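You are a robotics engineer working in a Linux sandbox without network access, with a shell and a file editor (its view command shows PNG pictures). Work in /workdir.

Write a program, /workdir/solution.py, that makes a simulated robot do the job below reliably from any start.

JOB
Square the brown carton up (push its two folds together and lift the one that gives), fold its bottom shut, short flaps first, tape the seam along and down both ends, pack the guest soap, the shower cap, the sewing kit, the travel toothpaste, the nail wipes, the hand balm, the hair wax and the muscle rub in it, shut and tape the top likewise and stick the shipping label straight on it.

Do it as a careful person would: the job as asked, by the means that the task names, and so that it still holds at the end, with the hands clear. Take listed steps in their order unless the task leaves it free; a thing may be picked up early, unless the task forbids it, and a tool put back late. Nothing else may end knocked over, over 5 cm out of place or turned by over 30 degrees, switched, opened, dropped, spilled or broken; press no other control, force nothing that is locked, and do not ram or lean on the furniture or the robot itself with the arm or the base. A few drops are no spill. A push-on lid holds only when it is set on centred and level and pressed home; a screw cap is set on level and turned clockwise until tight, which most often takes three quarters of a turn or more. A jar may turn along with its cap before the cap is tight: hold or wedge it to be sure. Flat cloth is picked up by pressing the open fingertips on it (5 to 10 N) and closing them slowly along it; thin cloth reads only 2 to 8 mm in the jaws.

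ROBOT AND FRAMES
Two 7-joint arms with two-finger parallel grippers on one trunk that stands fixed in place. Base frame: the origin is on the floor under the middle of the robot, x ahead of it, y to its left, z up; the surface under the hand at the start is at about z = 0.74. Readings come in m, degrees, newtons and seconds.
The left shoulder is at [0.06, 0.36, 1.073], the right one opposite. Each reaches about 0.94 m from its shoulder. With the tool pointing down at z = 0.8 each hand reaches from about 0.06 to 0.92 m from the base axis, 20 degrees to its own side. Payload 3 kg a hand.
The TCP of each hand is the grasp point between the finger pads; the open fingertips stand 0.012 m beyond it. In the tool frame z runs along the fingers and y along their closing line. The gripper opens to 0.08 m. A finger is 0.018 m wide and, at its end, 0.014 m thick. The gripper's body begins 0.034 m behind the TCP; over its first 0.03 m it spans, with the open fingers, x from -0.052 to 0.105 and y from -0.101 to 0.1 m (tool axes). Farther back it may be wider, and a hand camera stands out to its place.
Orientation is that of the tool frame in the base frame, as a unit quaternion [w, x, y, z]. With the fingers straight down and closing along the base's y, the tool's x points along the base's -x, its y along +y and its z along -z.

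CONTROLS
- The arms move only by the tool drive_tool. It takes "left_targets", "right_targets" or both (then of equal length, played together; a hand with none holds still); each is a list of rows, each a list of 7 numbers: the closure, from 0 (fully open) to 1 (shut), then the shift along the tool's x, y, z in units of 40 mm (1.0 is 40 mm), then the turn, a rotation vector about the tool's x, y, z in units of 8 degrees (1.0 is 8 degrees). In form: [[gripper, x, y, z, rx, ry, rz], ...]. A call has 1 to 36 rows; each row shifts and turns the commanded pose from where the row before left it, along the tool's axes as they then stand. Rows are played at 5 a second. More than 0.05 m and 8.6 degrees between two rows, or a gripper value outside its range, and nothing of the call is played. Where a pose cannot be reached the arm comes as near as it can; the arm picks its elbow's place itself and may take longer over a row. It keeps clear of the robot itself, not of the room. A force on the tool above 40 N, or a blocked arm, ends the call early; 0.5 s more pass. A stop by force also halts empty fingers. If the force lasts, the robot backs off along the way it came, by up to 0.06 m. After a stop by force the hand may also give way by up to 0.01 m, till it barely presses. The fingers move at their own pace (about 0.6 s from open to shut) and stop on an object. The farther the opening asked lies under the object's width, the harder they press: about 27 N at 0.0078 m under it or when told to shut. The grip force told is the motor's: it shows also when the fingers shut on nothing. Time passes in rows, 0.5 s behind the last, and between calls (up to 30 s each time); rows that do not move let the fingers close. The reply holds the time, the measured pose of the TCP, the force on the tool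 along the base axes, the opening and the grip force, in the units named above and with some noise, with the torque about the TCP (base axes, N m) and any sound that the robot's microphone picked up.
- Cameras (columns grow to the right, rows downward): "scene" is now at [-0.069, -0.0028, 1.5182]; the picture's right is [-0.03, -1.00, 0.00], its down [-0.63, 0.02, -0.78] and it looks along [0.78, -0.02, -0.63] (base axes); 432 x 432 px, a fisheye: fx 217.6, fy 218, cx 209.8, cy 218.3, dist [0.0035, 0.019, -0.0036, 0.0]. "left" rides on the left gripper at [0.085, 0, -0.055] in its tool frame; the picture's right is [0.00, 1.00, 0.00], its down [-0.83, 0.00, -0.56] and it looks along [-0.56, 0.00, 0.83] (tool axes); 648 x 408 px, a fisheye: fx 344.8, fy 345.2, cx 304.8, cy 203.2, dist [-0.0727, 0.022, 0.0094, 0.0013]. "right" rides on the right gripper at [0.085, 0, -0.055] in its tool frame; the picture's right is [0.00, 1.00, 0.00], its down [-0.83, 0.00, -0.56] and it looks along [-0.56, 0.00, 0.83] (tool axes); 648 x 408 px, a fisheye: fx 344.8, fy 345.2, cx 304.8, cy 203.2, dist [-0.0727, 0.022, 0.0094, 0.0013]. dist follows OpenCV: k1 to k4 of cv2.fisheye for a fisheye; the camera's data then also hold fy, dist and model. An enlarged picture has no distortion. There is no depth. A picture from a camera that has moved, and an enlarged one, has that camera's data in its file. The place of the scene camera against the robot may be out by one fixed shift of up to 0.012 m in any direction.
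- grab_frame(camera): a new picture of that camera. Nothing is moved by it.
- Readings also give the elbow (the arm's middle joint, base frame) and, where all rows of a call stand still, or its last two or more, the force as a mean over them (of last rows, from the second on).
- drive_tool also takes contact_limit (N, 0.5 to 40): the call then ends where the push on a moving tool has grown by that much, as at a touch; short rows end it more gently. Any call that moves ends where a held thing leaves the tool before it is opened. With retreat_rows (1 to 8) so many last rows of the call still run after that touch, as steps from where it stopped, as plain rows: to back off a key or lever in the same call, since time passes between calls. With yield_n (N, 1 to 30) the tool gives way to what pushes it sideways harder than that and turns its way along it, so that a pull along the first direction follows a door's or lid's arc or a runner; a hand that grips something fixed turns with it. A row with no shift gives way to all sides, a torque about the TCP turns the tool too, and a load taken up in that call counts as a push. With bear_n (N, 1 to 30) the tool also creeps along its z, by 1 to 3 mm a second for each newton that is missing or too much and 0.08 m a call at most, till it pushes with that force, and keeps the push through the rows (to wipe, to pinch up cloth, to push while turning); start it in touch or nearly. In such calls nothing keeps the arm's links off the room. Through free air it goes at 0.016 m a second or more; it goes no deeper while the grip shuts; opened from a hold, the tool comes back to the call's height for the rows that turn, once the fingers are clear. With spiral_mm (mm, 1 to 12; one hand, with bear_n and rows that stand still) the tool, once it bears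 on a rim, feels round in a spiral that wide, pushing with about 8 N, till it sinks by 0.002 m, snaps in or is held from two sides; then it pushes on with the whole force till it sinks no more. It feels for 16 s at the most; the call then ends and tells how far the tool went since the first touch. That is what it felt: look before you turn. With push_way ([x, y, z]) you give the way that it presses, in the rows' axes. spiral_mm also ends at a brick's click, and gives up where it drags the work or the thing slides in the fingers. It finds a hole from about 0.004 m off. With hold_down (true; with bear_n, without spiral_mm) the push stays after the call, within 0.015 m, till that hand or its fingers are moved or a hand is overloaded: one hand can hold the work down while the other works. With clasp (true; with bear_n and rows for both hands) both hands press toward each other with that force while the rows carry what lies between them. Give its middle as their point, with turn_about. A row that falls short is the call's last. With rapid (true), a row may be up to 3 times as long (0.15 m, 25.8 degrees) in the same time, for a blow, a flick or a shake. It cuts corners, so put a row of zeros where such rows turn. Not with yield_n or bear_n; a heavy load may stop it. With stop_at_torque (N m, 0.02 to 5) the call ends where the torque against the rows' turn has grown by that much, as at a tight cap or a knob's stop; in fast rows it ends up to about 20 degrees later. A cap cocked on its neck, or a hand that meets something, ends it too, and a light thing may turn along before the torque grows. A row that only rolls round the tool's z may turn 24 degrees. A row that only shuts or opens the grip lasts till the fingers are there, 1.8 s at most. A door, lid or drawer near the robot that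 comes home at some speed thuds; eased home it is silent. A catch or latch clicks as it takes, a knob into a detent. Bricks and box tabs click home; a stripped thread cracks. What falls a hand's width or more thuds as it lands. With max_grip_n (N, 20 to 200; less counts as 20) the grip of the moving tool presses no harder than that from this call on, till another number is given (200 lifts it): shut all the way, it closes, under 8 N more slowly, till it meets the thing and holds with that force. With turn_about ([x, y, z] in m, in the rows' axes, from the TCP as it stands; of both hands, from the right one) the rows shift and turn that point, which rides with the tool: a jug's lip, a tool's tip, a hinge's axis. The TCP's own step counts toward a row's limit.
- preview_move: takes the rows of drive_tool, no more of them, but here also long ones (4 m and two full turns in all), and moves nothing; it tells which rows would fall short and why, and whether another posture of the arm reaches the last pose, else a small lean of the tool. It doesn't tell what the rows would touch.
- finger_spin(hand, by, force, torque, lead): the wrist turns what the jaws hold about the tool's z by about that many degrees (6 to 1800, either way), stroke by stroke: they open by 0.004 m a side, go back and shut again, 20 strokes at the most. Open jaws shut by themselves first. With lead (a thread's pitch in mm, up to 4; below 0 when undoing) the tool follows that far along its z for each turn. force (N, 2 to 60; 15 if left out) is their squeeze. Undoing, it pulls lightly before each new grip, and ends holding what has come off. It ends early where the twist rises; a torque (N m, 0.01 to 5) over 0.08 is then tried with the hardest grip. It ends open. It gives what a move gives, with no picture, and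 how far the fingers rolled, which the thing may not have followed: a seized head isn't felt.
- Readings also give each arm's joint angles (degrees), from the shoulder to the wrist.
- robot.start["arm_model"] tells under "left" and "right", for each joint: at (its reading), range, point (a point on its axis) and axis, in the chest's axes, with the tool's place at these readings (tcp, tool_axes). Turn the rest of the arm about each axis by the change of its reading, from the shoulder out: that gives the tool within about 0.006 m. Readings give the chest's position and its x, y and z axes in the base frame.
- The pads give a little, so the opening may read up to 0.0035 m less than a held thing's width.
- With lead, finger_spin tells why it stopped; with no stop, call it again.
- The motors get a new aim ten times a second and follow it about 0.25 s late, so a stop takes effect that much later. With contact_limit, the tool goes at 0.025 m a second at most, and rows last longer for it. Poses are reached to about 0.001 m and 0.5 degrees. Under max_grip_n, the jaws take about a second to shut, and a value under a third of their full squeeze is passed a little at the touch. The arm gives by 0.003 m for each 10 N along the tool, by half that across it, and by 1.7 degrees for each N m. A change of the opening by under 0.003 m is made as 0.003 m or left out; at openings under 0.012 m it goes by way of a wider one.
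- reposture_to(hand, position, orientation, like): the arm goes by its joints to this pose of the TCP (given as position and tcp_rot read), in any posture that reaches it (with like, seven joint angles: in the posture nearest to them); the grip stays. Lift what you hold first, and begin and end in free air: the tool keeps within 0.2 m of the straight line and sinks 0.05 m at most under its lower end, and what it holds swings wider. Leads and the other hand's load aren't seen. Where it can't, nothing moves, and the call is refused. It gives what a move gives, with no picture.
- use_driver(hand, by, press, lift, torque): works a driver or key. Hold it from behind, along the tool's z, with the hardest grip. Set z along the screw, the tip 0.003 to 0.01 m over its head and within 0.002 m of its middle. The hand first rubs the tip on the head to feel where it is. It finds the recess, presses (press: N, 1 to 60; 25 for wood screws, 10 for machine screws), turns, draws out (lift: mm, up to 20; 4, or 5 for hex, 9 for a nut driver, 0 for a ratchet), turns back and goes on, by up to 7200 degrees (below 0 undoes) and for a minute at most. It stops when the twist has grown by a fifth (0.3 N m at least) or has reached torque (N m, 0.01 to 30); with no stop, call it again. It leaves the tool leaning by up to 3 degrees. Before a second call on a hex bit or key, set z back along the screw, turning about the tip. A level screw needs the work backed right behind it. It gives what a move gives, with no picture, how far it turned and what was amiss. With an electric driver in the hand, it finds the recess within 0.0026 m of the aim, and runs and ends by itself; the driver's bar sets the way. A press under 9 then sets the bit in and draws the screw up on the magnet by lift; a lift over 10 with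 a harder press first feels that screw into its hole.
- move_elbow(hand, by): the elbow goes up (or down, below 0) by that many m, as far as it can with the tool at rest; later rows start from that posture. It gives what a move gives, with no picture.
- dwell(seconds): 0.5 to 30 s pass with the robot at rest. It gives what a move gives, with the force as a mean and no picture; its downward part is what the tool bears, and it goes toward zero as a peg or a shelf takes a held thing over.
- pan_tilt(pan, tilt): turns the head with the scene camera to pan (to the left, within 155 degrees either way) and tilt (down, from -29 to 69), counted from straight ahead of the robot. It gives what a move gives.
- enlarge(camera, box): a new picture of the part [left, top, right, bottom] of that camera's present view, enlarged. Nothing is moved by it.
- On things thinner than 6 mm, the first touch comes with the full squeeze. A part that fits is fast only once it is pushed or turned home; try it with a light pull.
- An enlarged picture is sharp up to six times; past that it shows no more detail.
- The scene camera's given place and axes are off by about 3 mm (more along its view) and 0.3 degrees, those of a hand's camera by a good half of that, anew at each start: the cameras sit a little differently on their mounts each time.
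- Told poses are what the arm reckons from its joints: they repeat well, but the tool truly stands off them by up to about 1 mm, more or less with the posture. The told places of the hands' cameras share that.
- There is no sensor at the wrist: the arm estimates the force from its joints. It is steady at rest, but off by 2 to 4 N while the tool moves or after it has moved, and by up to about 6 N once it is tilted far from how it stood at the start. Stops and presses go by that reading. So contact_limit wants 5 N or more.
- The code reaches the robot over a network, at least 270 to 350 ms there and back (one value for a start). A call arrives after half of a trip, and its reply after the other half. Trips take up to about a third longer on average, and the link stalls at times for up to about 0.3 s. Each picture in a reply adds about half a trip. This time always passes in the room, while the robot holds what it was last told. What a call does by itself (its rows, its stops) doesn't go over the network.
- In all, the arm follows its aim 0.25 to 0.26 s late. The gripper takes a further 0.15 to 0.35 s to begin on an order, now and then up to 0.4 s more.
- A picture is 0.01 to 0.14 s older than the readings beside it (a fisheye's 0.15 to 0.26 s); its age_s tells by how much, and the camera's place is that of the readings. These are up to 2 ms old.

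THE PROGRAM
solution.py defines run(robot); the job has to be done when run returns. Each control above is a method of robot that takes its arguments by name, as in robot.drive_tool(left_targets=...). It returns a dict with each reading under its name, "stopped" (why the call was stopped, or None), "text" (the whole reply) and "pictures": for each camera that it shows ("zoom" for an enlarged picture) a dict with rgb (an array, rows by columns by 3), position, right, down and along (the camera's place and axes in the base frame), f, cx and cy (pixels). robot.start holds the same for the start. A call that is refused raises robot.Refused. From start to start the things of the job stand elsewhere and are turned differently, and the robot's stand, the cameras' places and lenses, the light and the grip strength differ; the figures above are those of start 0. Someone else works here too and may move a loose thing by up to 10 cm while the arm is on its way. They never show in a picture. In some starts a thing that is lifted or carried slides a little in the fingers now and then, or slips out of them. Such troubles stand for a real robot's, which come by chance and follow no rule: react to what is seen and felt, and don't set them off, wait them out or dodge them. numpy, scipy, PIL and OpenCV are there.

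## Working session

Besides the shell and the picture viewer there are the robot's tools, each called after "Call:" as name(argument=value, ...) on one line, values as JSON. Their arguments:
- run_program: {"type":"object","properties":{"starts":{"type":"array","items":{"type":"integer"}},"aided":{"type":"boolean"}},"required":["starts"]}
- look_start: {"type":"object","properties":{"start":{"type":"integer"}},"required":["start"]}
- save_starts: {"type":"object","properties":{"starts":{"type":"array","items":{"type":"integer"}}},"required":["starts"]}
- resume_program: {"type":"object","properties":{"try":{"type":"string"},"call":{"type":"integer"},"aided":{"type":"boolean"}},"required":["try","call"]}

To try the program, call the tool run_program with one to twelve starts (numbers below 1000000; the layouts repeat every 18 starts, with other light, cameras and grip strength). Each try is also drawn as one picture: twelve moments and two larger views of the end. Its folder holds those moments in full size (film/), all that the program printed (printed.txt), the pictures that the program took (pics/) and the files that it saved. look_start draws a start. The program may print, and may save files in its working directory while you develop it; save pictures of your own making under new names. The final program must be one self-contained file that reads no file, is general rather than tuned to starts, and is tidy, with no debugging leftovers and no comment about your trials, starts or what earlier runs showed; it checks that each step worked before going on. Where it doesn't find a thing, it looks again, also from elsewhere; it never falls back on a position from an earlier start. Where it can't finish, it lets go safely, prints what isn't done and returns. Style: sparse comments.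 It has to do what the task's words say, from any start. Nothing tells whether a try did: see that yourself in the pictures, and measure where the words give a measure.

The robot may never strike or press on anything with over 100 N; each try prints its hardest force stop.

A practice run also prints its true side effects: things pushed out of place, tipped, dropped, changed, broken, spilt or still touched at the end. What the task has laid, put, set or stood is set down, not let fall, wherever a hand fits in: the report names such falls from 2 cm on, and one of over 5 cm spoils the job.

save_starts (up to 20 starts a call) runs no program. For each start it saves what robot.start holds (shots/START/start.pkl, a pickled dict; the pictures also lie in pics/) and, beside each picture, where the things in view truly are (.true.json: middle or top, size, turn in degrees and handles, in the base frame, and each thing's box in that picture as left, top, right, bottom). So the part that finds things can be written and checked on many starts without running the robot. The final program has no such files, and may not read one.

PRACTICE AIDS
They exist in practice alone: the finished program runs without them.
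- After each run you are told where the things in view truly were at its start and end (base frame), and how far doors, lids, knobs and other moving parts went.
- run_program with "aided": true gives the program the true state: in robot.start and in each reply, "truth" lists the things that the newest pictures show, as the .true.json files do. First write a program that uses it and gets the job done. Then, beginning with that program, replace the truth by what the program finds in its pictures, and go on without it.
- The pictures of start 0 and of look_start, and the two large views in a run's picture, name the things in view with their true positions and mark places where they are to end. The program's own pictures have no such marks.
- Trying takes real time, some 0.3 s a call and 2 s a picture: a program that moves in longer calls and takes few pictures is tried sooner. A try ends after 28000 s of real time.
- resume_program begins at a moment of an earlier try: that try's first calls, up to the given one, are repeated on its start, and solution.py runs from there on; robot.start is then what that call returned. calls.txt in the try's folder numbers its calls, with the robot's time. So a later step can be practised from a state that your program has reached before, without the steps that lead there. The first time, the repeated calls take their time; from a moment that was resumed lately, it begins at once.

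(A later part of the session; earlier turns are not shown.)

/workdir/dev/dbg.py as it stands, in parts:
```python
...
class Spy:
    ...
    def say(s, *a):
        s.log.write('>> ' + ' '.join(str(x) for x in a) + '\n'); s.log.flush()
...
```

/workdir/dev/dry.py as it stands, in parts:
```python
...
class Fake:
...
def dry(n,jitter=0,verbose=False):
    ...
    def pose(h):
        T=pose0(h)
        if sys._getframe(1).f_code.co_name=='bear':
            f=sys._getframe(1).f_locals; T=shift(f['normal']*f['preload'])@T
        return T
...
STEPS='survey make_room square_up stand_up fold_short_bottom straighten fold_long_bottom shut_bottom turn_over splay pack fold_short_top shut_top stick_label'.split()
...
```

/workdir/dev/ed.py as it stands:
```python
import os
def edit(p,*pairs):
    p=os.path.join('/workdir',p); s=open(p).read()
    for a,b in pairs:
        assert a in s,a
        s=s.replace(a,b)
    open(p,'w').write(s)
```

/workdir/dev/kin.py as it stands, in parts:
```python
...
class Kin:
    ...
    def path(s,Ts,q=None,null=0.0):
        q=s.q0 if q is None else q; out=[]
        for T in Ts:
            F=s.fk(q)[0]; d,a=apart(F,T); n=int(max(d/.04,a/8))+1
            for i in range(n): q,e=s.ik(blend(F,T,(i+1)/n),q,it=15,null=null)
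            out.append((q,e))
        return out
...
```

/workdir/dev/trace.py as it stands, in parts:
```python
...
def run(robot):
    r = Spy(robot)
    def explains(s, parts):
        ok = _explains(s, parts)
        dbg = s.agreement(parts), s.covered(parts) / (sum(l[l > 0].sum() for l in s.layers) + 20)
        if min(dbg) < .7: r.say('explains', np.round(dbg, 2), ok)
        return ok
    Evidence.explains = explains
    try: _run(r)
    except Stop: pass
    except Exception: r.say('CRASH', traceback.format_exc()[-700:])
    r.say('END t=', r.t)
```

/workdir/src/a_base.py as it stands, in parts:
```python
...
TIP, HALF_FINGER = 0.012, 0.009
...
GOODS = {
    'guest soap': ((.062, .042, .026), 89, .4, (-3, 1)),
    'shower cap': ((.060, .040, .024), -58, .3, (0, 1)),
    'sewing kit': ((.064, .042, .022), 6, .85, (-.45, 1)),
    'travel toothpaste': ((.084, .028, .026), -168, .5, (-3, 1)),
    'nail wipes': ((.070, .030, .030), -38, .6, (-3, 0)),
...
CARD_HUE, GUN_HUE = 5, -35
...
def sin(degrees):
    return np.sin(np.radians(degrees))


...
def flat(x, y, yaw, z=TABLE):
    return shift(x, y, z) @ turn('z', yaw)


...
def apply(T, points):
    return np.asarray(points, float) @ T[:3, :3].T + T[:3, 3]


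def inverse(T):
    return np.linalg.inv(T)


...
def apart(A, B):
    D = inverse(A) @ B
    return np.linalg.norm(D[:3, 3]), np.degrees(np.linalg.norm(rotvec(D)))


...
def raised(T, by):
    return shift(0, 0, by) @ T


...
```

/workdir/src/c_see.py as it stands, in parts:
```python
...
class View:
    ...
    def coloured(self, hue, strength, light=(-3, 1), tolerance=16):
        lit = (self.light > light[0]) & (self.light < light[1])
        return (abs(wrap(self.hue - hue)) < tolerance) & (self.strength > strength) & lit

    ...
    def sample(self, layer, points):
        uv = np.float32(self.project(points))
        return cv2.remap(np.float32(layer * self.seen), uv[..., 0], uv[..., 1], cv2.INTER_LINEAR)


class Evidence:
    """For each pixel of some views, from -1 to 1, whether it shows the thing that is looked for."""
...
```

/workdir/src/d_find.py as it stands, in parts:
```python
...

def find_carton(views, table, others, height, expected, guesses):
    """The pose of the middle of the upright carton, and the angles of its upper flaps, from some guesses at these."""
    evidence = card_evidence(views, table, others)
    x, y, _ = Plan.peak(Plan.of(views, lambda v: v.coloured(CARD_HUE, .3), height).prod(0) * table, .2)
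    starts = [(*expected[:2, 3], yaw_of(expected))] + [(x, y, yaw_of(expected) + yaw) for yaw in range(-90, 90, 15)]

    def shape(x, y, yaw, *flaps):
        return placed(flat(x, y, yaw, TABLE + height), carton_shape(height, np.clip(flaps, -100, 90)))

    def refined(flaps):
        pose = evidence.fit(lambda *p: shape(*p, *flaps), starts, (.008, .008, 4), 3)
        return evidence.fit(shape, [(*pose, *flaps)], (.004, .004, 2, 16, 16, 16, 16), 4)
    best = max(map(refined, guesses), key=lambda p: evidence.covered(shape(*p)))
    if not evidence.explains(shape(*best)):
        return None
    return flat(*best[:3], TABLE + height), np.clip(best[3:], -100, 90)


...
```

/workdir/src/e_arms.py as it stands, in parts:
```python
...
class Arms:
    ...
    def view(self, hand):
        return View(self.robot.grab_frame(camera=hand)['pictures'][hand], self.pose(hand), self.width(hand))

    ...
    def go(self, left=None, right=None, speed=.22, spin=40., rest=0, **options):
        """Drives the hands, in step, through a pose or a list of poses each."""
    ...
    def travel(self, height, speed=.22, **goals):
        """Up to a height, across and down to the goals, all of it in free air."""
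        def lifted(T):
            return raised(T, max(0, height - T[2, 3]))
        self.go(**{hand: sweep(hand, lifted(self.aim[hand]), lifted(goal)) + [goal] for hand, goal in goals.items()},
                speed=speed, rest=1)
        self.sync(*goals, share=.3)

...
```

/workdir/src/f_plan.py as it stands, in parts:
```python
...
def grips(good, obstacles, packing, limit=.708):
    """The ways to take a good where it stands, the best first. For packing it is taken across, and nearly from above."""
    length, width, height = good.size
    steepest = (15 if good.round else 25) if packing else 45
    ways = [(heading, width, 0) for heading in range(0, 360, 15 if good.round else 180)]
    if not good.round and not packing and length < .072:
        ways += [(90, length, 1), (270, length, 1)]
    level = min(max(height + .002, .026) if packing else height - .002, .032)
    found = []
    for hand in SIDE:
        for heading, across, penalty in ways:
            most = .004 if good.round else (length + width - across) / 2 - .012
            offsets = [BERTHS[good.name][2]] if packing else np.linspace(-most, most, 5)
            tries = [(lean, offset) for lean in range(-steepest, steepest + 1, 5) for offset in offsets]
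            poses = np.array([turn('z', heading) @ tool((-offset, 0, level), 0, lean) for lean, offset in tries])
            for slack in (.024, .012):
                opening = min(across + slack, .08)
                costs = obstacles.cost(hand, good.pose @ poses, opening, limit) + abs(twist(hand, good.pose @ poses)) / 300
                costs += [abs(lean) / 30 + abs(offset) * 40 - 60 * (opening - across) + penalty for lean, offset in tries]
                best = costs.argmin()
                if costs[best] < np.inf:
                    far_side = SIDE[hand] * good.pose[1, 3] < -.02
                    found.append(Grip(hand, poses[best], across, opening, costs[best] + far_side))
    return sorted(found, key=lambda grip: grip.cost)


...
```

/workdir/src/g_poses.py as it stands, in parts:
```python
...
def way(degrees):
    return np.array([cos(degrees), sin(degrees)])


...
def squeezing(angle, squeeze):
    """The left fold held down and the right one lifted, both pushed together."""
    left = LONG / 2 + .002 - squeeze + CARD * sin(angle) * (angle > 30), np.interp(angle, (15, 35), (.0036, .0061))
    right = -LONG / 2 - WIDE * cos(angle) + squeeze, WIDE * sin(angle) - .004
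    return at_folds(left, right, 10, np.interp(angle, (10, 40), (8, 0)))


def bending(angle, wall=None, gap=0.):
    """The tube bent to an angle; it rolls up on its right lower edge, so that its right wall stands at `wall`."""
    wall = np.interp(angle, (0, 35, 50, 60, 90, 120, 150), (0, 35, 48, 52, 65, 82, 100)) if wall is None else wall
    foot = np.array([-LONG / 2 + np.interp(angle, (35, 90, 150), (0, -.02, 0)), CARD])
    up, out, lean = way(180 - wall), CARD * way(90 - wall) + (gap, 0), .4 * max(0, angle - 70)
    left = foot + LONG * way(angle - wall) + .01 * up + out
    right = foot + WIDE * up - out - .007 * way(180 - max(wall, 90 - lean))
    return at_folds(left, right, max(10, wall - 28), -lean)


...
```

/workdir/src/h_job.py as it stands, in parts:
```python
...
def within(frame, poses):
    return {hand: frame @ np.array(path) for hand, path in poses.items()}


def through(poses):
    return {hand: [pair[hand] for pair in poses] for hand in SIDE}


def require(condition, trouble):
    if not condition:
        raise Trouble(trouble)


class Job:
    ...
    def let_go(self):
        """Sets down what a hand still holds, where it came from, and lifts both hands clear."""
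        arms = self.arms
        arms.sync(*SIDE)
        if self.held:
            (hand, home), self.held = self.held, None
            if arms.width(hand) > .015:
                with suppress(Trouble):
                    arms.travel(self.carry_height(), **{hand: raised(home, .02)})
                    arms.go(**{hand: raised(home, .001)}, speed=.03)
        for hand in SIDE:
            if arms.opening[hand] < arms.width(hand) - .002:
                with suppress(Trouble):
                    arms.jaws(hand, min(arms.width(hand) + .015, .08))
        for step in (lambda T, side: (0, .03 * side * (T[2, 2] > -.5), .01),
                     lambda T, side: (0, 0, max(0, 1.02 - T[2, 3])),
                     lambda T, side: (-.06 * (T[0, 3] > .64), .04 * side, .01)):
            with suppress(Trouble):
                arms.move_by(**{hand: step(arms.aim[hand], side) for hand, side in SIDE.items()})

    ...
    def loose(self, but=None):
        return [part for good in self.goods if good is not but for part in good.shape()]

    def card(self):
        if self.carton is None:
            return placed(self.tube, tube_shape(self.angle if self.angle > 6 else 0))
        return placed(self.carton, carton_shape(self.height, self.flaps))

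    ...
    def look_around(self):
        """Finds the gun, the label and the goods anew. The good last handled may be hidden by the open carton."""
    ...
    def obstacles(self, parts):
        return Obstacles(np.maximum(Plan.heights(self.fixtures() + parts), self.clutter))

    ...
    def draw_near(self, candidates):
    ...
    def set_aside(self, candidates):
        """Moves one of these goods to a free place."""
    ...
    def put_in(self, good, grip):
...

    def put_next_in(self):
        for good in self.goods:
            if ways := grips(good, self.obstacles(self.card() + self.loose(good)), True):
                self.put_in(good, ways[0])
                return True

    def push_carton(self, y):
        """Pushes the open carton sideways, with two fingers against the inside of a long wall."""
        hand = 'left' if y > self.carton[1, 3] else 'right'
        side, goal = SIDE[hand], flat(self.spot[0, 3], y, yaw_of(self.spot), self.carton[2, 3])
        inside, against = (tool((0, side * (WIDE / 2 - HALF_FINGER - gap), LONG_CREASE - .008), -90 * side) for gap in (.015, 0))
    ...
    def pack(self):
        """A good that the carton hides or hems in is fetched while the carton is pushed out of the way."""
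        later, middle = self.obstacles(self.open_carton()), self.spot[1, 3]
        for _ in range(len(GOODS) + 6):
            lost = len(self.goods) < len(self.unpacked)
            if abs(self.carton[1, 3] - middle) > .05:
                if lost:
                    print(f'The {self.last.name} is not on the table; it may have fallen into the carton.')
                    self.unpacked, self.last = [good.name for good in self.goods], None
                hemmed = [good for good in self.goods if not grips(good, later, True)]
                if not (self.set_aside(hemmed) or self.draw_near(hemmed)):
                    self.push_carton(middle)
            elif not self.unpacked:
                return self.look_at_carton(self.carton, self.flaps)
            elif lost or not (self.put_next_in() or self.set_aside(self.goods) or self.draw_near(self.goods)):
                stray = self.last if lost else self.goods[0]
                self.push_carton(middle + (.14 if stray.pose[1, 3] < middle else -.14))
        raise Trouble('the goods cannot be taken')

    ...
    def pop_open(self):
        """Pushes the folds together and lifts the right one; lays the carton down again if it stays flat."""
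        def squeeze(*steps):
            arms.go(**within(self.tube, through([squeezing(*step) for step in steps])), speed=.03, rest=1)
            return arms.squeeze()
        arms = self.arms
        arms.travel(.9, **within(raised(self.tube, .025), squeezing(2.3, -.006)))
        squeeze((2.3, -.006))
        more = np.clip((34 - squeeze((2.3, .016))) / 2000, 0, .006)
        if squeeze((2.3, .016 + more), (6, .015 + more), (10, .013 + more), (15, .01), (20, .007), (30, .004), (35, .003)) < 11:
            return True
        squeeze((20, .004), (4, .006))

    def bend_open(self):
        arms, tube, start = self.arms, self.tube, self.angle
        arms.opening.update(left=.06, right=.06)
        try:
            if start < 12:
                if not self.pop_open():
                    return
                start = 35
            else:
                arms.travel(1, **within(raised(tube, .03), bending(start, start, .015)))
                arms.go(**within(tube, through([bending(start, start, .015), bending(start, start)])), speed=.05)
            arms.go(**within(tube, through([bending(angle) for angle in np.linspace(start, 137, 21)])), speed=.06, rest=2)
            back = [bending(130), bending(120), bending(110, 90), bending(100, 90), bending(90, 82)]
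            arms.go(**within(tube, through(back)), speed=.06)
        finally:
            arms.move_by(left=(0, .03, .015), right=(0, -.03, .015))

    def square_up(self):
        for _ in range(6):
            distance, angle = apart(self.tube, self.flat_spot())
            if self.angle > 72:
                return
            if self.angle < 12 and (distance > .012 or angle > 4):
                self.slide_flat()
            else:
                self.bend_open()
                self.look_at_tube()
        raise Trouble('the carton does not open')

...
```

```bash
cd /workdir; cat dev/dry.py; cat dev/t9.py; cat dev/build.sh
```

```text
# dry run without pictures: exact arms, truth for vision; reports reach, clearances and the swept map
import sys; sys.path.insert(0,'/workdir/dev')
from t2 import *
import layouts, copy, json
def world(n):
    run=[r for r in RUNS if int(r.split(':')[1])%18==n]
    T=layouts.truth(n)
    if run: T={**alltruth(run[0]),**T}
    if 'brown carton' not in T: T['brown carton']={'centre':[.70,-.11,.742],'yaw':-90}
    if 'red tape gun' not in T: T['red tape gun']={'centre':[.72,-.339,.76],'yaw':3}
    return T
class Fake:
    class Refused(Exception): pass
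    def __init__(s):
        s.T={'left':tool((.53,.2,1.07)),'right':tool((.55,-.2,1.07))}; s.w={'left':.08,'right':.08}; s.t=0; s.job=None; s.stage=''; s.n=0
        s.start=s.reply(); s.issues={}; s.swept=np.full(Plan.SIZE,9.,np.float32); s.hold={}
    def reply(s):
        o={'stopped':None,'text':'heard: rip snap'}
        for h in SIDE:
            o[h+'_position']=s.T[h][:3,3].copy(); o[h+'_tcp_rot']=np.roll(Rotation.from_matrix(s.T[h][:3,:3]).as_quat(),1); o[h+'_width']=s.w[h]; o[h+'_joint angles']=[0]*7; o[h+'_force']=[0,8*SIDE[h],0]
        return o
    def flag(s,what,val,worse=min):
        k=(s.stage,what); s.issues[k]=worse(s.issues.get(k,val),val)
    def check(s,h):
        T=s.T[h]; wrist=from_shoulder(h,T[:3,3]-.2104*T[:3,2]); al=wrist@T[:3,2]; r=np.hypot(al,np.sqrt(wrist@wrist-al**2)-.088)
        if r>.7125: s.flag(h+' reach',round(r,3),max)
        if T[2,2]<-.6 and abs(twist(h,T))>165 and s.stage in('make_room','pack'): s.flag(h+' twist',round(abs(twist(h,T))),max)
        P=apply(T,hand_points(s.w[h])); j=s.job
        if s.hold.get(h)=='gun': P=np.vstack([P]+placed(T@inverse(GUN_GRIP),[GUN[0],GUN[2],block((.12,.154),(-.063,-.02),(0,.055))]))
        if s.stage not in('make_room','pack','survey','stick_label'):
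            idx=np.clip(np.rint((P[:,:2]-Plan.CORNER)/Plan.CELL),0,np.array(Plan.SIZE)-1).astype(int); np.minimum.at(s.swept,(idx[:,0],idx[:,1]),P[:,2]-TABLE)
        if j.table is None: return
        things={'goods':j.loose(getattr(j,'taking',None)),'table':[]}
        if s.stage!='stick_label' or h=='left': things['feeder']=placed(j.label,FEEDER)
        if not getattr(j,'gunning',False) or h=='left': things['gun']=placed(j.gun,[GUN[0],GUN[2],GUN[3]])
        if s.stage in('make_room','pack') and not getattr(j,'inside',False): things['card']=j.card()
        for k,parts in things.items():
            key=(k,np.vstack(parts).round(4).tobytes() if parts else 0)
            if key not in s.cache: s.cache[key]=Plan.heights(parts)
            H=Plan.at(s.cache[key],P); m=(H>0)|(k=='table')
            if m.any():
                c=(P[:,2]-TABLE-H)[m].min()
                if c<(.003 if k!='table' else 0) and not getattr(j,'sliding',0): s.flag(h+' '+k,(round(c*1e3),*P[m][(P[:,2]-H)[m].argmin()].round(3).tolist()))
    cache={}
    def drive_tool(s,**k):
        s.n+=1; n=max(len(k.get(h+'_targets',[])) for h in SIDE); s.t+=n/5+.85; assert n<=36
        for i in range(n):
            for h in SIDE:
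                if h+'_targets' in k:
                    r=k[h+'_targets'][i]; D=shift(np.array(r[1:4])*.04); D[:3,:3]=Rotation.from_rotvec(np.radians(np.array(r[4:])*8)).as_matrix()
                    d,a=apart(np.eye(4),D)
                    if d>.05 or a>8.6: s.flag('ROW',(round(d,3),round(a,1)),max)
                    s.T[h]=s.T[h]@D; s.w[h]=max(.08*(1-r[0]),s.grip if r[0]==1 else 0); s.check(h)
        return s.reply()
    grip=0
    def reposture_to(s,hand,position,orientation,like):
        s.T[hand]=shift(position); s.T[hand][:3,:3]=Rotation.from_quat(np.roll(orientation,-1)).as_matrix(); s.check(hand); s.t+=6; return s.reply()
def dry(n,jitter=0,verbose=False):
    W=world(n); rb=Fake(); rng=np.random.default_rng(jitter); moves=[]
    P=lambda t,dy=0: flat(*t['centre'][:2],t['yaw']+dy)
    class J(Job):
        def survey(s):
            next(s.overviews()); front=.568 if n in(9,11) else .52
            X,Y=Plan.POINTS[...,0],Plan.POINTS[...,1]; left,right=json.load(open('/workdir/dev/tables.json')).get(str(n),[0,0,.55,-.75])[2:]
            s.table=(X>front)&(X<1.12)&(Y<left)&(Y>right); s.gun=P(W['red tape gun']); s.label=P(W['shipping label'],90); s.tube=P(W['brown carton'],90)
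            s.goods=[Good(k,v[0],v[0][0]==v[0][1],P(W[k])) for k,v in GOODS.items()]
            if jitter:
                for g,p in zip(s.goods,rng.permutation([g.pose for g in s.goods])): g.pose=p@turn('z',rng.uniform(0,360))
            s.clutter=np.float32(3*np.maximum(X-.95,0)*(Y<.08)*(Y>-.2))
            s.choose_spot() if hasattr(s,'choose_spot') else None
            x=max(.645,front+.1); s.spot=s.spot if s.spot is not None else flat(x,max(0,s.gun[1,3]+.34),-400*(x-.645))
        def look_at_tube(s): next(s.close_views()); s.tube,s.angle=s.flat_spot(),(80 if s.bent else 0)
        def slide_flat(s): s.sliding=1; super().slide_flat(); s.sliding=0
        bent=False
        def bend_open(s): super().bend_open(); s.bent=True
        def look_at_carton(s,e,f): next(s.close_views()); s.carton,s.flaps=e,np.array(f,float)
        def approach(s,g,h,p,o):
            s.taking=g; s.cur=g
            if o==0: rb.grip=0; moves.append('PULL'+h[0]+g.name[-4:])
            super().approach(g,h,p,o)
        def take(s,g,grip): rb.grip=grip.width; moves.append(f"{'P' if s.carton is not None and getattr(s,'packing',0) else 'S'}{grip.hand[0]}:{g.name.split()[-1][:4]}{np.degrees(np.arccos(min(1,-grip.pose[2,2]))):.0f}"); super().take(g,grip); s.inside=getattr(s,'packing',0)
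        def put_in(s,g,grip): s.packing=1; super().put_in(g,grip); s.packing=0; s.inside=False
        def release(s,*a): super().release(*a); s.taking=None; rb.grip=0
        def take_gun(s): s.gunning=True; rb.grip=.027; super().take_gun(); rb.hold['right']='gun'
        def put_gun_back(s): rb.hold['right']=None; super().put_gun_back(); s.gunning=False; rb.grip=0
    job=J(rb); rb.job=job; job.arms.view=lambda h:None
    class E:
        def locate(s,parts,x,y,yaws,step): return job.cur.pose.copy(),1
    G=vars(sys.modules["t2"]); G['good_evidence']=lambda *a:E(); G['find_gun']=lambda *a:job.gun; G['find_label']=lambda *a:job.label; G['find_goods']=lambda *a:[]; G['find_stuck_label']=lambda *a:0
    pose0=job.arms.pose
    def pose(h):
        T=pose0(h)
        if sys._getframe(1).f_code.co_name=='bear':
            f=sys._getframe(1).f_locals; T=shift(f['normal']*f['preload'])@T
        return T
    job.arms.pose=pose; t0=time.time(); res='ok'
    for name in STEPS[:2] if jitter else STEPS:
        rb.stage=name; t=rb.t
        try: getattr(job,name)()
        except Trouble as e: res=f'{name}: {e}'; break
        if verbose: print(name,round(rb.t-t))
        if name=='make_room': snapshot=[g.shape()[0] for g in job.goods]; rb.snapshot=snapshot
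    if jitter and res=='ok':
        job.carton=raised(job.spot,TOP); job.height=TOP; job.flaps=np.array([0,0,-78,-78]); rb.stage='pack'
        try: job.pack()
        except Trouble as e: res=f'pack: {e}'
    print(n,res,f't={rb.t:.0f} calls={rb.n} cpu={time.time()-t0:.0f}',' '.join(moves),{' '.join(k):(float(v) if np.isscalar(v) else v) for k,v in rb.issues.items()})
    return rb
STEPS='survey make_room square_up stand_up fold_short_bottom straighten fold_long_bottom shut_bottom turn_over splay pack fold_short_top shut_top stick_label'.split()
if __name__=='__main__':
    for a in sys.argv[1:]:
        rb=dry(*map(int,a.split(':')),verbose=len(sys.argv)==2)
exec(open('/workdir/dev/t2.py').read())
def raw_project(p, pts):
    d=(pts-np.array(p['position']))@np.array([p['right'],p['down'],p['along']]).T
    r=np.hypot(d[...,0],d[...,1])+1e-9; a=np.arctan2(r,d[...,2])
    if 'dist' in p and p.get('dist') is not None: s=a*np.polyval([*p['dist'][::-1],1],a**2)/r
    else: s=1/d[...,2]
    return np.float32(p['cx']+p['f']*d[...,0]*s), np.float32(p['cy']+p.get('fy',p['f'])*d[...,1]*s)
def wall(p, C, side=-1, scale=2000):
    y,z=np.meshgrid(np.arange(-.085,.085,1/scale),np.arange(.065,-.065,-1/scale))
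    u,v=raw_project(p,apply(C,np.dstack([np.full(y.shape,side*END),y*side,z])))
    im=cv2.remap(p['rgb'],u,v,cv2.INTER_CUBIC)[...,::-1].copy()
    for k in range(0,11):
        row=int((.065-(TOP-.01*k))*scale); cv2.line(im,(0,row),(25 if k%5==0 else 12,row),(0,255,255),1)
    return im
def top(p, C, scale=1300):
    y,x=np.meshgrid(np.arange(.13,-.13,-1/scale),np.arange(.13,-.13,-1/scale))
    u,v=raw_project(p,apply(C,np.dstack([x,y,np.full(y.shape,TOP)])))
    return cv2.remap(p['rgb'],u,v,cv2.INTER_CUBIC)[...,::-1].copy()
def grid(ims,cols):
    h=max(i.shape[0] for i in ims); w=max(i.shape[1] for i in ims)
    R=np.zeros((h*((len(ims)+cols-1)//cols),w*cols,3),np.uint8)
    for k,i in enumerate(ims): R[k//cols*h:k//cols*h+i.shape[0],k%cols*w:k%cols*w+i.shape[1]]=i
    cv2.imwrite('/tmp/a.png',R)
#!/bin/bash
# build.sh [final | stop_after_method|- [run call]]
cd /workdir
if [ "$1" = final ]; then cat src/*.py > solution.py; else
cat src/*.py dev/dbg.py dev/trace.py > solution.py
if [ -n "$1" ] && [ "$1" != - ]; then sed -i "s/^STOP_AFTER = None/STOP_AFTER = '$1'/" solution.py; fi
if [ -n "$2" ]; then sed -i "s/^REPLAY = None/REPLAY = ('$2', $3)/" solution.py; fi; fi
python3 -m py_compile solution.py
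```

```bash
cd /workdir; python3 - <<'E'
import sys; sys.path.insert(0,'dev')
from ed import edit
edit('src/h_job.py',
('''    def put_next_in(self):
        for good in self.goods:
            if ways := grips(good, self.obstacles(self.card() + self.loose(good)), True):
                self.put_in(good, ways[0])
                return True
''','''    def put_next_in(self):
        """Packs the next good, or else moves it or a neighbour so that it can be taken."""
        good = self.goods[0]
        if ways := grips(good, self.obstacles(self.card() + self.loose(good)), True):
            self.put_in(good, ways[0])
            return True
        distances = {other: apart(other.pose, good.pose)[0] for other in self.goods}
        near = sorted((other for other in self.goods if distances[other] < .16), key=distances.get)
        return self.set_aside(near) or self.draw_near([good])
'''),
("elif lost or not (self.put_next_in() or self.set_aside(self.goods) or self.draw_near(self.goods)):","elif lost or not self.put_next_in():"),
("for _ in range(len(GOODS) + 6):","for _ in range(2 * len(GOODS)):"),
('''        arms = self.arms
        arms.travel(.9, **within(raised(self.tube, .025), squeezing(2.3, -.006)))
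        squeeze((2.3, -.006))
        more = np.clip((34 - squeeze((2.3, .016))) / 2000, 0, .006)
        if squeeze((2.3, .016 + more), (6, .015 + more), (10, .013 + more), (15, .01), (20, .007), (30, .004), (35, .003)) < 11:
            return True
        squeeze((20, .004), (4, .006))
''','''        arms, first = self.arms, self.angle if self.angle > 6 else 2.3
        arms.travel(.9, **within(raised(self.tube, .025), squeezing(first, -.006)))
        for _ in range(3):
            squeeze((first, -.006))
            more = np.clip((34 - squeeze((first, .016))) / 2000, 0, .006)
            if fold_height(arms.view('left'), arms.pose('left')) < .0075:
                break
        lifting = (2.3, .016 + more), (6, .015 + more), (10, .013 + more), (15, .01), (20, .007), (30, .004), (35, .003)
        if squeeze(*(step for step in lifting if step[0] >= first)) < 11:
            return True
        squeeze((20, .004), (4, .006))
'''),
('''        """Pushes the folds together and lifts the right one; lays the carton down again if it stays flat."""''',
 '''        """Pushes the folds together, anew if the left one rides up the fingers, and lifts the right one."""'''),
('''        arms, tube, start = self.arms, self.tube, self.angle
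        arms.opening.update(left=.06, right=.06)
        try:
            if start < 12:
                if not self.pop_open():
                    return
                start = 35
            else:
                arms.travel(1, **within(raised(tube, .03), bending(start, start, .015)))
                arms.go(**within(tube, through([bending(start, start, .015), bending(start, start)])), speed=.05)
            arms.go(**within(tube, through([bending(angle) for angle in np.linspace(start, 137, 21)])), speed=.06, rest=2)
            back = [bending(130), bending(120), bending(110, 90), bending(100, 90), bending(90, 82)]
            arms.go(**within(tube, through(back)), speed=.06)
        finally:
''','''        """Bends the carton well past square, for its creases spring back."""
        arms, tube = self.arms, self.tube
        arms.opening.update(left=.06, right=.06)
        try:
            if self.pop_open():
                arms.go(**within(tube, through([bending(angle) for angle in np.linspace(35, 137, 21)])), speed=.06, rest=2)
                back = [bending(130), bending(120), bending(110, 90), bending(100, 90), bending(90, 82)]
                arms.go(**within(tube, through(back)), speed=.06)
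        finally:
'''),
('''            if self.angle > 72:
                return
''','''            if self.angle > 60:
                return
            require(self.angle < 35, 'the carton stays half open')
'''),
)
edit('src/g_poses.py',
('def bending(angle, wall=None, gap=0.):','def bending(angle, wall=None):'),
('CARD * way(90 - wall) + (gap, 0), ','CARD * way(90 - wall), '))
edit('src/d_find.py',
('''def find_carton(views''','''def fold_height(view, hand):
    """How far up the fingers of the hand at this pose the card between them reaches."""
    points = [[(HALF_FINGER, y, TIP - height) for y in np.linspace(-.02, .02, 9)] for height in np.arange(0, .02, .001)]
    return .001 * view.sample(view.coloured(CARD_HUE, .3), apply(hand, points)).mean(1).sum()


def find_carton(views'''))
edit('src/f_plan.py',
('''    """The ways to take a good where it stands, the best first. For packing it is taken across, and nearly from above."""''',
 '''    """The ways to take a good where it stands, the best first.

    For packing it is taken across, high up and nearly from above, so that it hangs low under the upright hand."""'''),
("level = min(max(height + .002, .026) if packing else height - .002, .032)","level = min(height + (.004 if packing else -.002), .032)"),
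('''for offset in offsets]
''','''for offset in offsets
                     if not packing or offset * sin(lean) > -.0025]
'''))
E
cd dev; sed -i "s/job.arms.view=lambda h:None/job.arms.view=lambda h:None; vars(sys.modules['t2'])['fold_height']=lambda *a:0/; s/def look_at_carton(s,e,f)/def look_at_carton(s,e,f,*_)/; s/-400\*(x-.645)/-280*(x-.645)/" dry.py
(timeout 560 python3 dry.py 0 1 2 3 4 5 6 7 8 > /tmp/d1.txt 2>&1 & timeout 560 python3 dry.py 9 10 11 12 13 14 15 16 17 > /tmp/d2.txt 2>&1; wait); cut -c1-260 /tmp/d1.txt /tmp/d2.txt
```

```text
0 shut_bottom: the tape gun does not meet the carton t=332 calls=147 cpu=8 Sl:balm0 Sl:toot0 Sl:kit0 Sl:soap0 Sr:rub40 Sl:wipe20 PULLl cap Sl:cap25 {}
1 shut_bottom: the tape gun does not meet the carton t=328 calls=150 cpu=8 Sl:wax0 Sl:rub0 Sl:balm0 Sl:wipe0 Sl:soap0 Sl:toot30 Sr:kit45 Sl:cap40 {'make_room right card': (3, 0.827, -0.061, 0.752)}
2 shut_bottom: the tape gun does not meet the carton t=250 calls=110 cpu=5 Sl:soap0 Sl:rub0 Sr:kit30 Sl:cap30 {}
3 shut_bottom: the tape gun does not meet the carton t=281 calls=126 cpu=7 Sl:soap0 Sl:balm0 Sl:rub0 Sl:cap30 PULLr kit Sr:kit35 {}
4 shut_bottom: the tape gun does not meet the carton t=223 calls=98 cpu=5 Sl:rub0 Sl:wax0 Sl:kit0 {}
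5 shut_bottom: the tape gun does not meet the carton t=266 calls=118 cpu=5 Sl:soap0 Sl:kit0 Sl:toot0 Sl:cap40 Sl:balm20 {}
6 shut_bottom: the tape gun does not meet the carton t=263 calls=118 cpu=6 Sl:soap10 Sl:kit0 Sl:wax0 Sl:toot20 Sl:rub40 {}
7 shut_bottom: the tape gun does not meet the carton t=259 calls=106 cpu=4 Sl:toot0 Sr:wipe45 PULLl cap Sl:cap20 {}
8 shut_bottom: the tape gun does not meet the carton t=287 calls=125 cpu=6 Sl:balm0 Sl:soap0 Sl:kit10 Sl:cap40 PULLraste Sr:toot20 {}
9 shut_bottom: the tape gun does not meet the carton t=305 calls=135 cpu=6 Sl:soap0 Sl:kit0 Sl:rub10 Sl:cap40 Sl:wipe25 PULLraste Sr:toot25 {}
10 shut_bottom: the tape gun does not meet the carton t=307 calls=139 cpu=7 Sl:kit0 Sl:wax0 Sl:rub0 Sl:balm0 Sl:wipe10 Sl:cap35 Sr:toot25 {}
11 shut_bottom: the tape gun does not meet the carton t=232 calls=98 cpu=4 Sl:soap0 Sl:kit45 Sl:rub25 {}
12 shut_bottom: the tape gun does not meet the carton t=271 calls=120 cpu=6 Sl:rub0 Sl:soap0 Sl:toot0 Sl:wax0 Sr:kit40 {}
13 shut_bottom: the tape gun does not meet the carton t=276 calls=120 cpu=6 Sl:rub0 Sl:cap0 Sl:toot15 Sr:kit45 Sl:wipe45 {}
14 shut_bottom: the tape gun does not meet the carton t=313 calls=141 cpu=8 Sl:cap0 Sl:soap0 Sl:balm0 Sl:wax25 PULLlaste Sl:toot5 PULLlipes Sl:wipe30 {}
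15 shut_bottom: the tape gun does not meet the carton t=245 calls=108 cpu=4 Sl:cap0 Sl:wax0 Sl:toot0 Sl:kit40 {}
16 shut_bottom: the tape gun does not meet the carton t=261 calls=118 cpu=6 Sl:wax0 Sl:soap0 Sl:balm0 Sl:kit40 Sl:toot45 {}
17 shut_bottom: the tape gun does not meet the carton t=230 calls=96 cpu=3 Sl:cap5 Sl:wipe20 PULLlaste {}
```

```bash
cd /workdir/dev; python3 - <<'E'
from ed import edit
edit('dev/dry.py',("for name in STEPS[:2] if jitter else STEPS:","for name in STEPS[:2]:"),("if jitter and res=='ok':","if res=='ok':"),
("def put_in(s,g,grip): s.packing=1;","def put_in(s,g,grip): s.packing=1; moves.append('%.0f'%(1e3*(.8135-apply(inverse(grip.pose),(0,0,g.size[2]/2))[2]-g.size[2]/2-.743)));"),
("def look_at_tube(s):","def look_around(s): pass\n        def push_carton(s,y): moves.append('PUSH'); s.inside=True; super().push_carton(y); s.inside=False\n        def look_at_tube(s):"))
E
(timeout 560 python3 dry.py 0 1 2 3 4 5 6 7 8 > /tmp/d1.txt 2>&1 & timeout 560 python3 dry.py 9 10 11 12 13 14 15 16 17 > /tmp/d2.txt 2>&1; wait); cat /tmp/d1.txt /tmp/d2.txt | sed 's/calls=.*cpu=[0-9]*//' | cut -c1-330
```

```text
0 ok t=347  Sl:balm0 Sl:toot0 Sl:kit0 Sl:soap0 Sr:rub40 Sl:wipe20 PULLl cap Sl:cap25 40 Pl:soap0 42 Pl:cap0 44 Pl:kit0 40 Pl:toot0 38 Pl:wipe0 38 Pl:balm0 38 Pl:wax0 38 Pr:rub0 {}
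1 ok t=347  Sl:wax0 Sl:rub0 Sl:balm0 Sl:wipe0 Sl:soap0 Sl:toot30 Sr:kit45 Sl:cap40 40 Pl:soap0 42 Pl:cap0 44 Pr:kit0 40 Pl:toot0 38 Pl:wipe0 38 Pl:balm0 38 Pl:wax0 38 Pl:rub0 {'make_room right card': (3, 0.827, -0.061, 0.752)}
2 ok t=267  Sl:soap0 Sl:rub0 Sr:kit30 Sl:cap30 40 Pl:soap0 42 Pl:cap0 44 Pr:kit0 40 Pl:toot0 39 Pl:wipe5 38 Pl:balm0 38 Pl:wax0 38 Pl:rub0 {}
3 ok t=304  Sl:soap0 Sl:balm0 Sl:rub0 Sl:cap30 PULLr kit Sr:kit35 40 Pl:soap0 42 Pl:cap0 44 Pr:kit0 40 Pl:toot0 38 Pl:wipe0 38 Pl:balm0 38 Pl:wax0 38 Pl:rub0 {}
4 ok t=241  Sl:rub0 Sl:wax0 Sl:kit0 40 Pl:soap0 42 Pl:cap0 44 Pl:kit0 42 Pl:toot25 38 Pl:wipe0 38 Pl:balm0 38 Pl:wax0 38 Pl:rub0 {}
5 ok t=281  Sl:soap0 Sl:kit0 Sl:toot0 Sl:cap40 Sl:balm20 41 Pl:soap5 42 Pl:cap0 44 Pl:kit0 40 Pl:toot0 38 Pl:wipe0 38 Pl:balm0 38 Pl:wax0 38 Pl:rub0 {}
6 ok t=274  Sl:soap10 Sl:kit0 Sl:wax0 Sl:toot20 Sl:rub40 40 Pl:soap0 42 Pl:cap0 44 Pl:kit0 40 Pl:toot0 38 Pl:wipe0 38 Pl:balm0 38 Pl:wax0 38 Pl:rub0 {}
7 ok t=274  Sl:toot0 Sr:wipe45 PULLl cap Sl:cap20 40 Pl:soap0 42 Pl:cap0 42 Pl:kit10 40 Pl:toot0 38 Pr:wipe0 38 Pl:balm0 38 Pl:wax0 38 Pl:rub0 {}
8 ok t=310  Sl:balm0 Sl:soap0 Sl:kit10 Sl:cap40 PULLraste Sr:toot20 40 Pl:soap0 42 Pl:cap0 44 Pl:kit0 40 Pr:toot0 38 Pl:wipe0 38 Pl:balm0 38 Pl:wax0 38 Pl:rub0 {}
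9 ok t=328  Sl:soap0 Sl:kit0 Sl:rub10 Sl:cap40 Sl:wipe25 PULLraste Sr:toot25 40 Pl:soap0 42 Pl:cap0 44 Pl:kit0 40 Pr:toot0 38 Pl:wipe0 38 Pl:balm0 38 Pl:wax0 38 Pl:rub0 {}
10 ok t=328  Sl:kit0 Sl:wax0 Sl:rub0 Sl:balm0 Sl:wipe10 Sl:cap35 Sr:toot25 40 Pl:soap0 42 Pl:cap0 44 Pl:kit0 40 Pr:toot0 38 Pl:wipe0 38 Pl:balm0 38 Pl:wax0 38 Pl:rub0 {}
11 ok t=250  Sl:soap0 Sl:kit45 Sl:rub25 40 Pl:soap0 42 Pl:cap0 44 Pl:kit0 40 Pl:toot0 38 Pl:wipe0 38 Pl:balm0 38 Pl:wax0 38 Pl:rub0 {}
12 ok t=287  Sl:rub0 Sl:soap0 Sl:toot0 Sl:wax0 Sr:kit40 40 Pl:soap0 37 Pl:cap25 44 Pr:kit0 40 Pl:toot0 38 Pl:wipe0 38 Pl:balm0 38 Pl:wax0 38 Pl:rub0 {}
13 ok t=296  Sl:rub0 Sl:cap0 Sl:toot15 Sr:kit45 Sl:wipe45 42 Pl:soap10 42 Pl:cap0 44 Pr:kit0 40 Pl:toot0 38 Pl:wipe0 38 Pl:balm0 38 Pl:wax0 38 Pl:rub0 {}
14 ok t=330  Sl:cap0 Sl:soap0 Sl:balm0 Sl:wax25 PULLlaste Sl:toot5 PULLlipes Sl:wipe30 40 Pl:soap0 42 Pl:cap0 44 Pl:kit0 40 Pl:toot0 38 Pl:wipe0 38 Pl:balm0 38 Pl:wax0 38 Pl:rub0 {}
15 ok t=257  Sl:cap0 Sl:wax0 Sl:toot0 Sl:kit40 40 Pl:soap0 42 Pl:cap0 44 Pl:kit0 40 Pl:toot0 38 Pl:wipe0 38 Pl:balm0 38 Pl:wax0 38 Pl:rub0 {}
16 ok t=278  Sl:wax0 Sl:soap0 Sl:balm0 Sl:kit40 Sl:toot45 40 Pl:soap0 42 Pl:cap0 44 Pl:kit0 40 Pl:toot0 38 Pl:wipe0 38 Pl:balm0 38 Pl:wax0 38 Pl:rub0 {}
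17 ok t=240  Sl:cap5 Sl:wipe20 PULLlaste 43 Pl:soap15 42 Pl:cap0 44 Pl:kit0 41 Pl:toot5 38 Pl:wipe0 38 Pl:balm0 38 Pl:wax0 38 Pl:rub0 {}
```

```bash
cd /workdir/dev; (timeout 500 python3 dry.py $(for i in 0 1 2 3 4 5 6 7 8; do echo $i:1 $i:2 $i:3; done) > /tmp/d1.txt 2>&1 & timeout 500 python3 dry.py $(for i in 9 10 11 12 13 14 15 16 17; do echo $i:1 $i:2 $i:3; done) > /tmp/d2.txt 2>&1; wait); cat /tmp/d1.txt /tmp/d2.txt | wc -l; cat /tmp/d1.txt /tmp/d2.txt | sed 's/calls=.*cpu=[0-9]*//; s/ [0-9][0-9] P/ P/g' | grep -v ' ok \|^$' | cut -c1-330; echo; cat /tmp/d1.txt /tmp/d2.txt | sed 's/calls=.*cpu=[0-9]*//; s/ [0-9][0-9] P/ P/g' | grep ' ok ' | grep 'P[lr]:.* S\|PUSH' | cut -c1-250
```

```text
54

1 ok t=354  Sl:balm0 Sl:rub0 Sl:soap0 Sl:toot0 Sl:cap0 Sl:wax25 PULLripes Sr:wipe20 Pl:soap0 Pl:cap0 Sl:kit25 Pl:kit0 Pl:toot0 Pr:wipe0 Pl:balm0 Pl:wax0 Pl:rub0 {}
9 ok t=337  Sl:cap0 Sl:wipe0 Sl:rub10 Sr:wax35 PULLl kit Sl:kit30 PULLlaste Pl:soap0 Pl:cap0 Pl:kit0 Sl:toot10 Pl:toot0 Pl:wipe0 Pl:balm0 Pr:wax0 Pl:rub0 {}
9 ok t=329  Sl:rub0 Sl:kit0 Sl:cap10 Sr:wax35 Sl:toot30 PULLlipes Pl:soap0 Pl:cap0 Sl:kit0 Pl:kit0 Pl:toot0 Pl:wipe10 Pl:balm0 Pr:wax0 Pl:rub0 {}
```

```bash
cd /workdir
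python3 - <<'E'
import sys; sys.path.insert(0,'/workdir/dev')
from ed import edit
edit('dev/trace.py',("    Evidence.explains = explains\n","""    Evidence.explains = explains
    global fold_height
    _fh = fold_height
    def fold_height(*a):
        h = _fh(*a); r.say('fold_height', round(h * 1e3, 1)); return h
"""))
E
dev/build.sh
```

```text
(no output)
```

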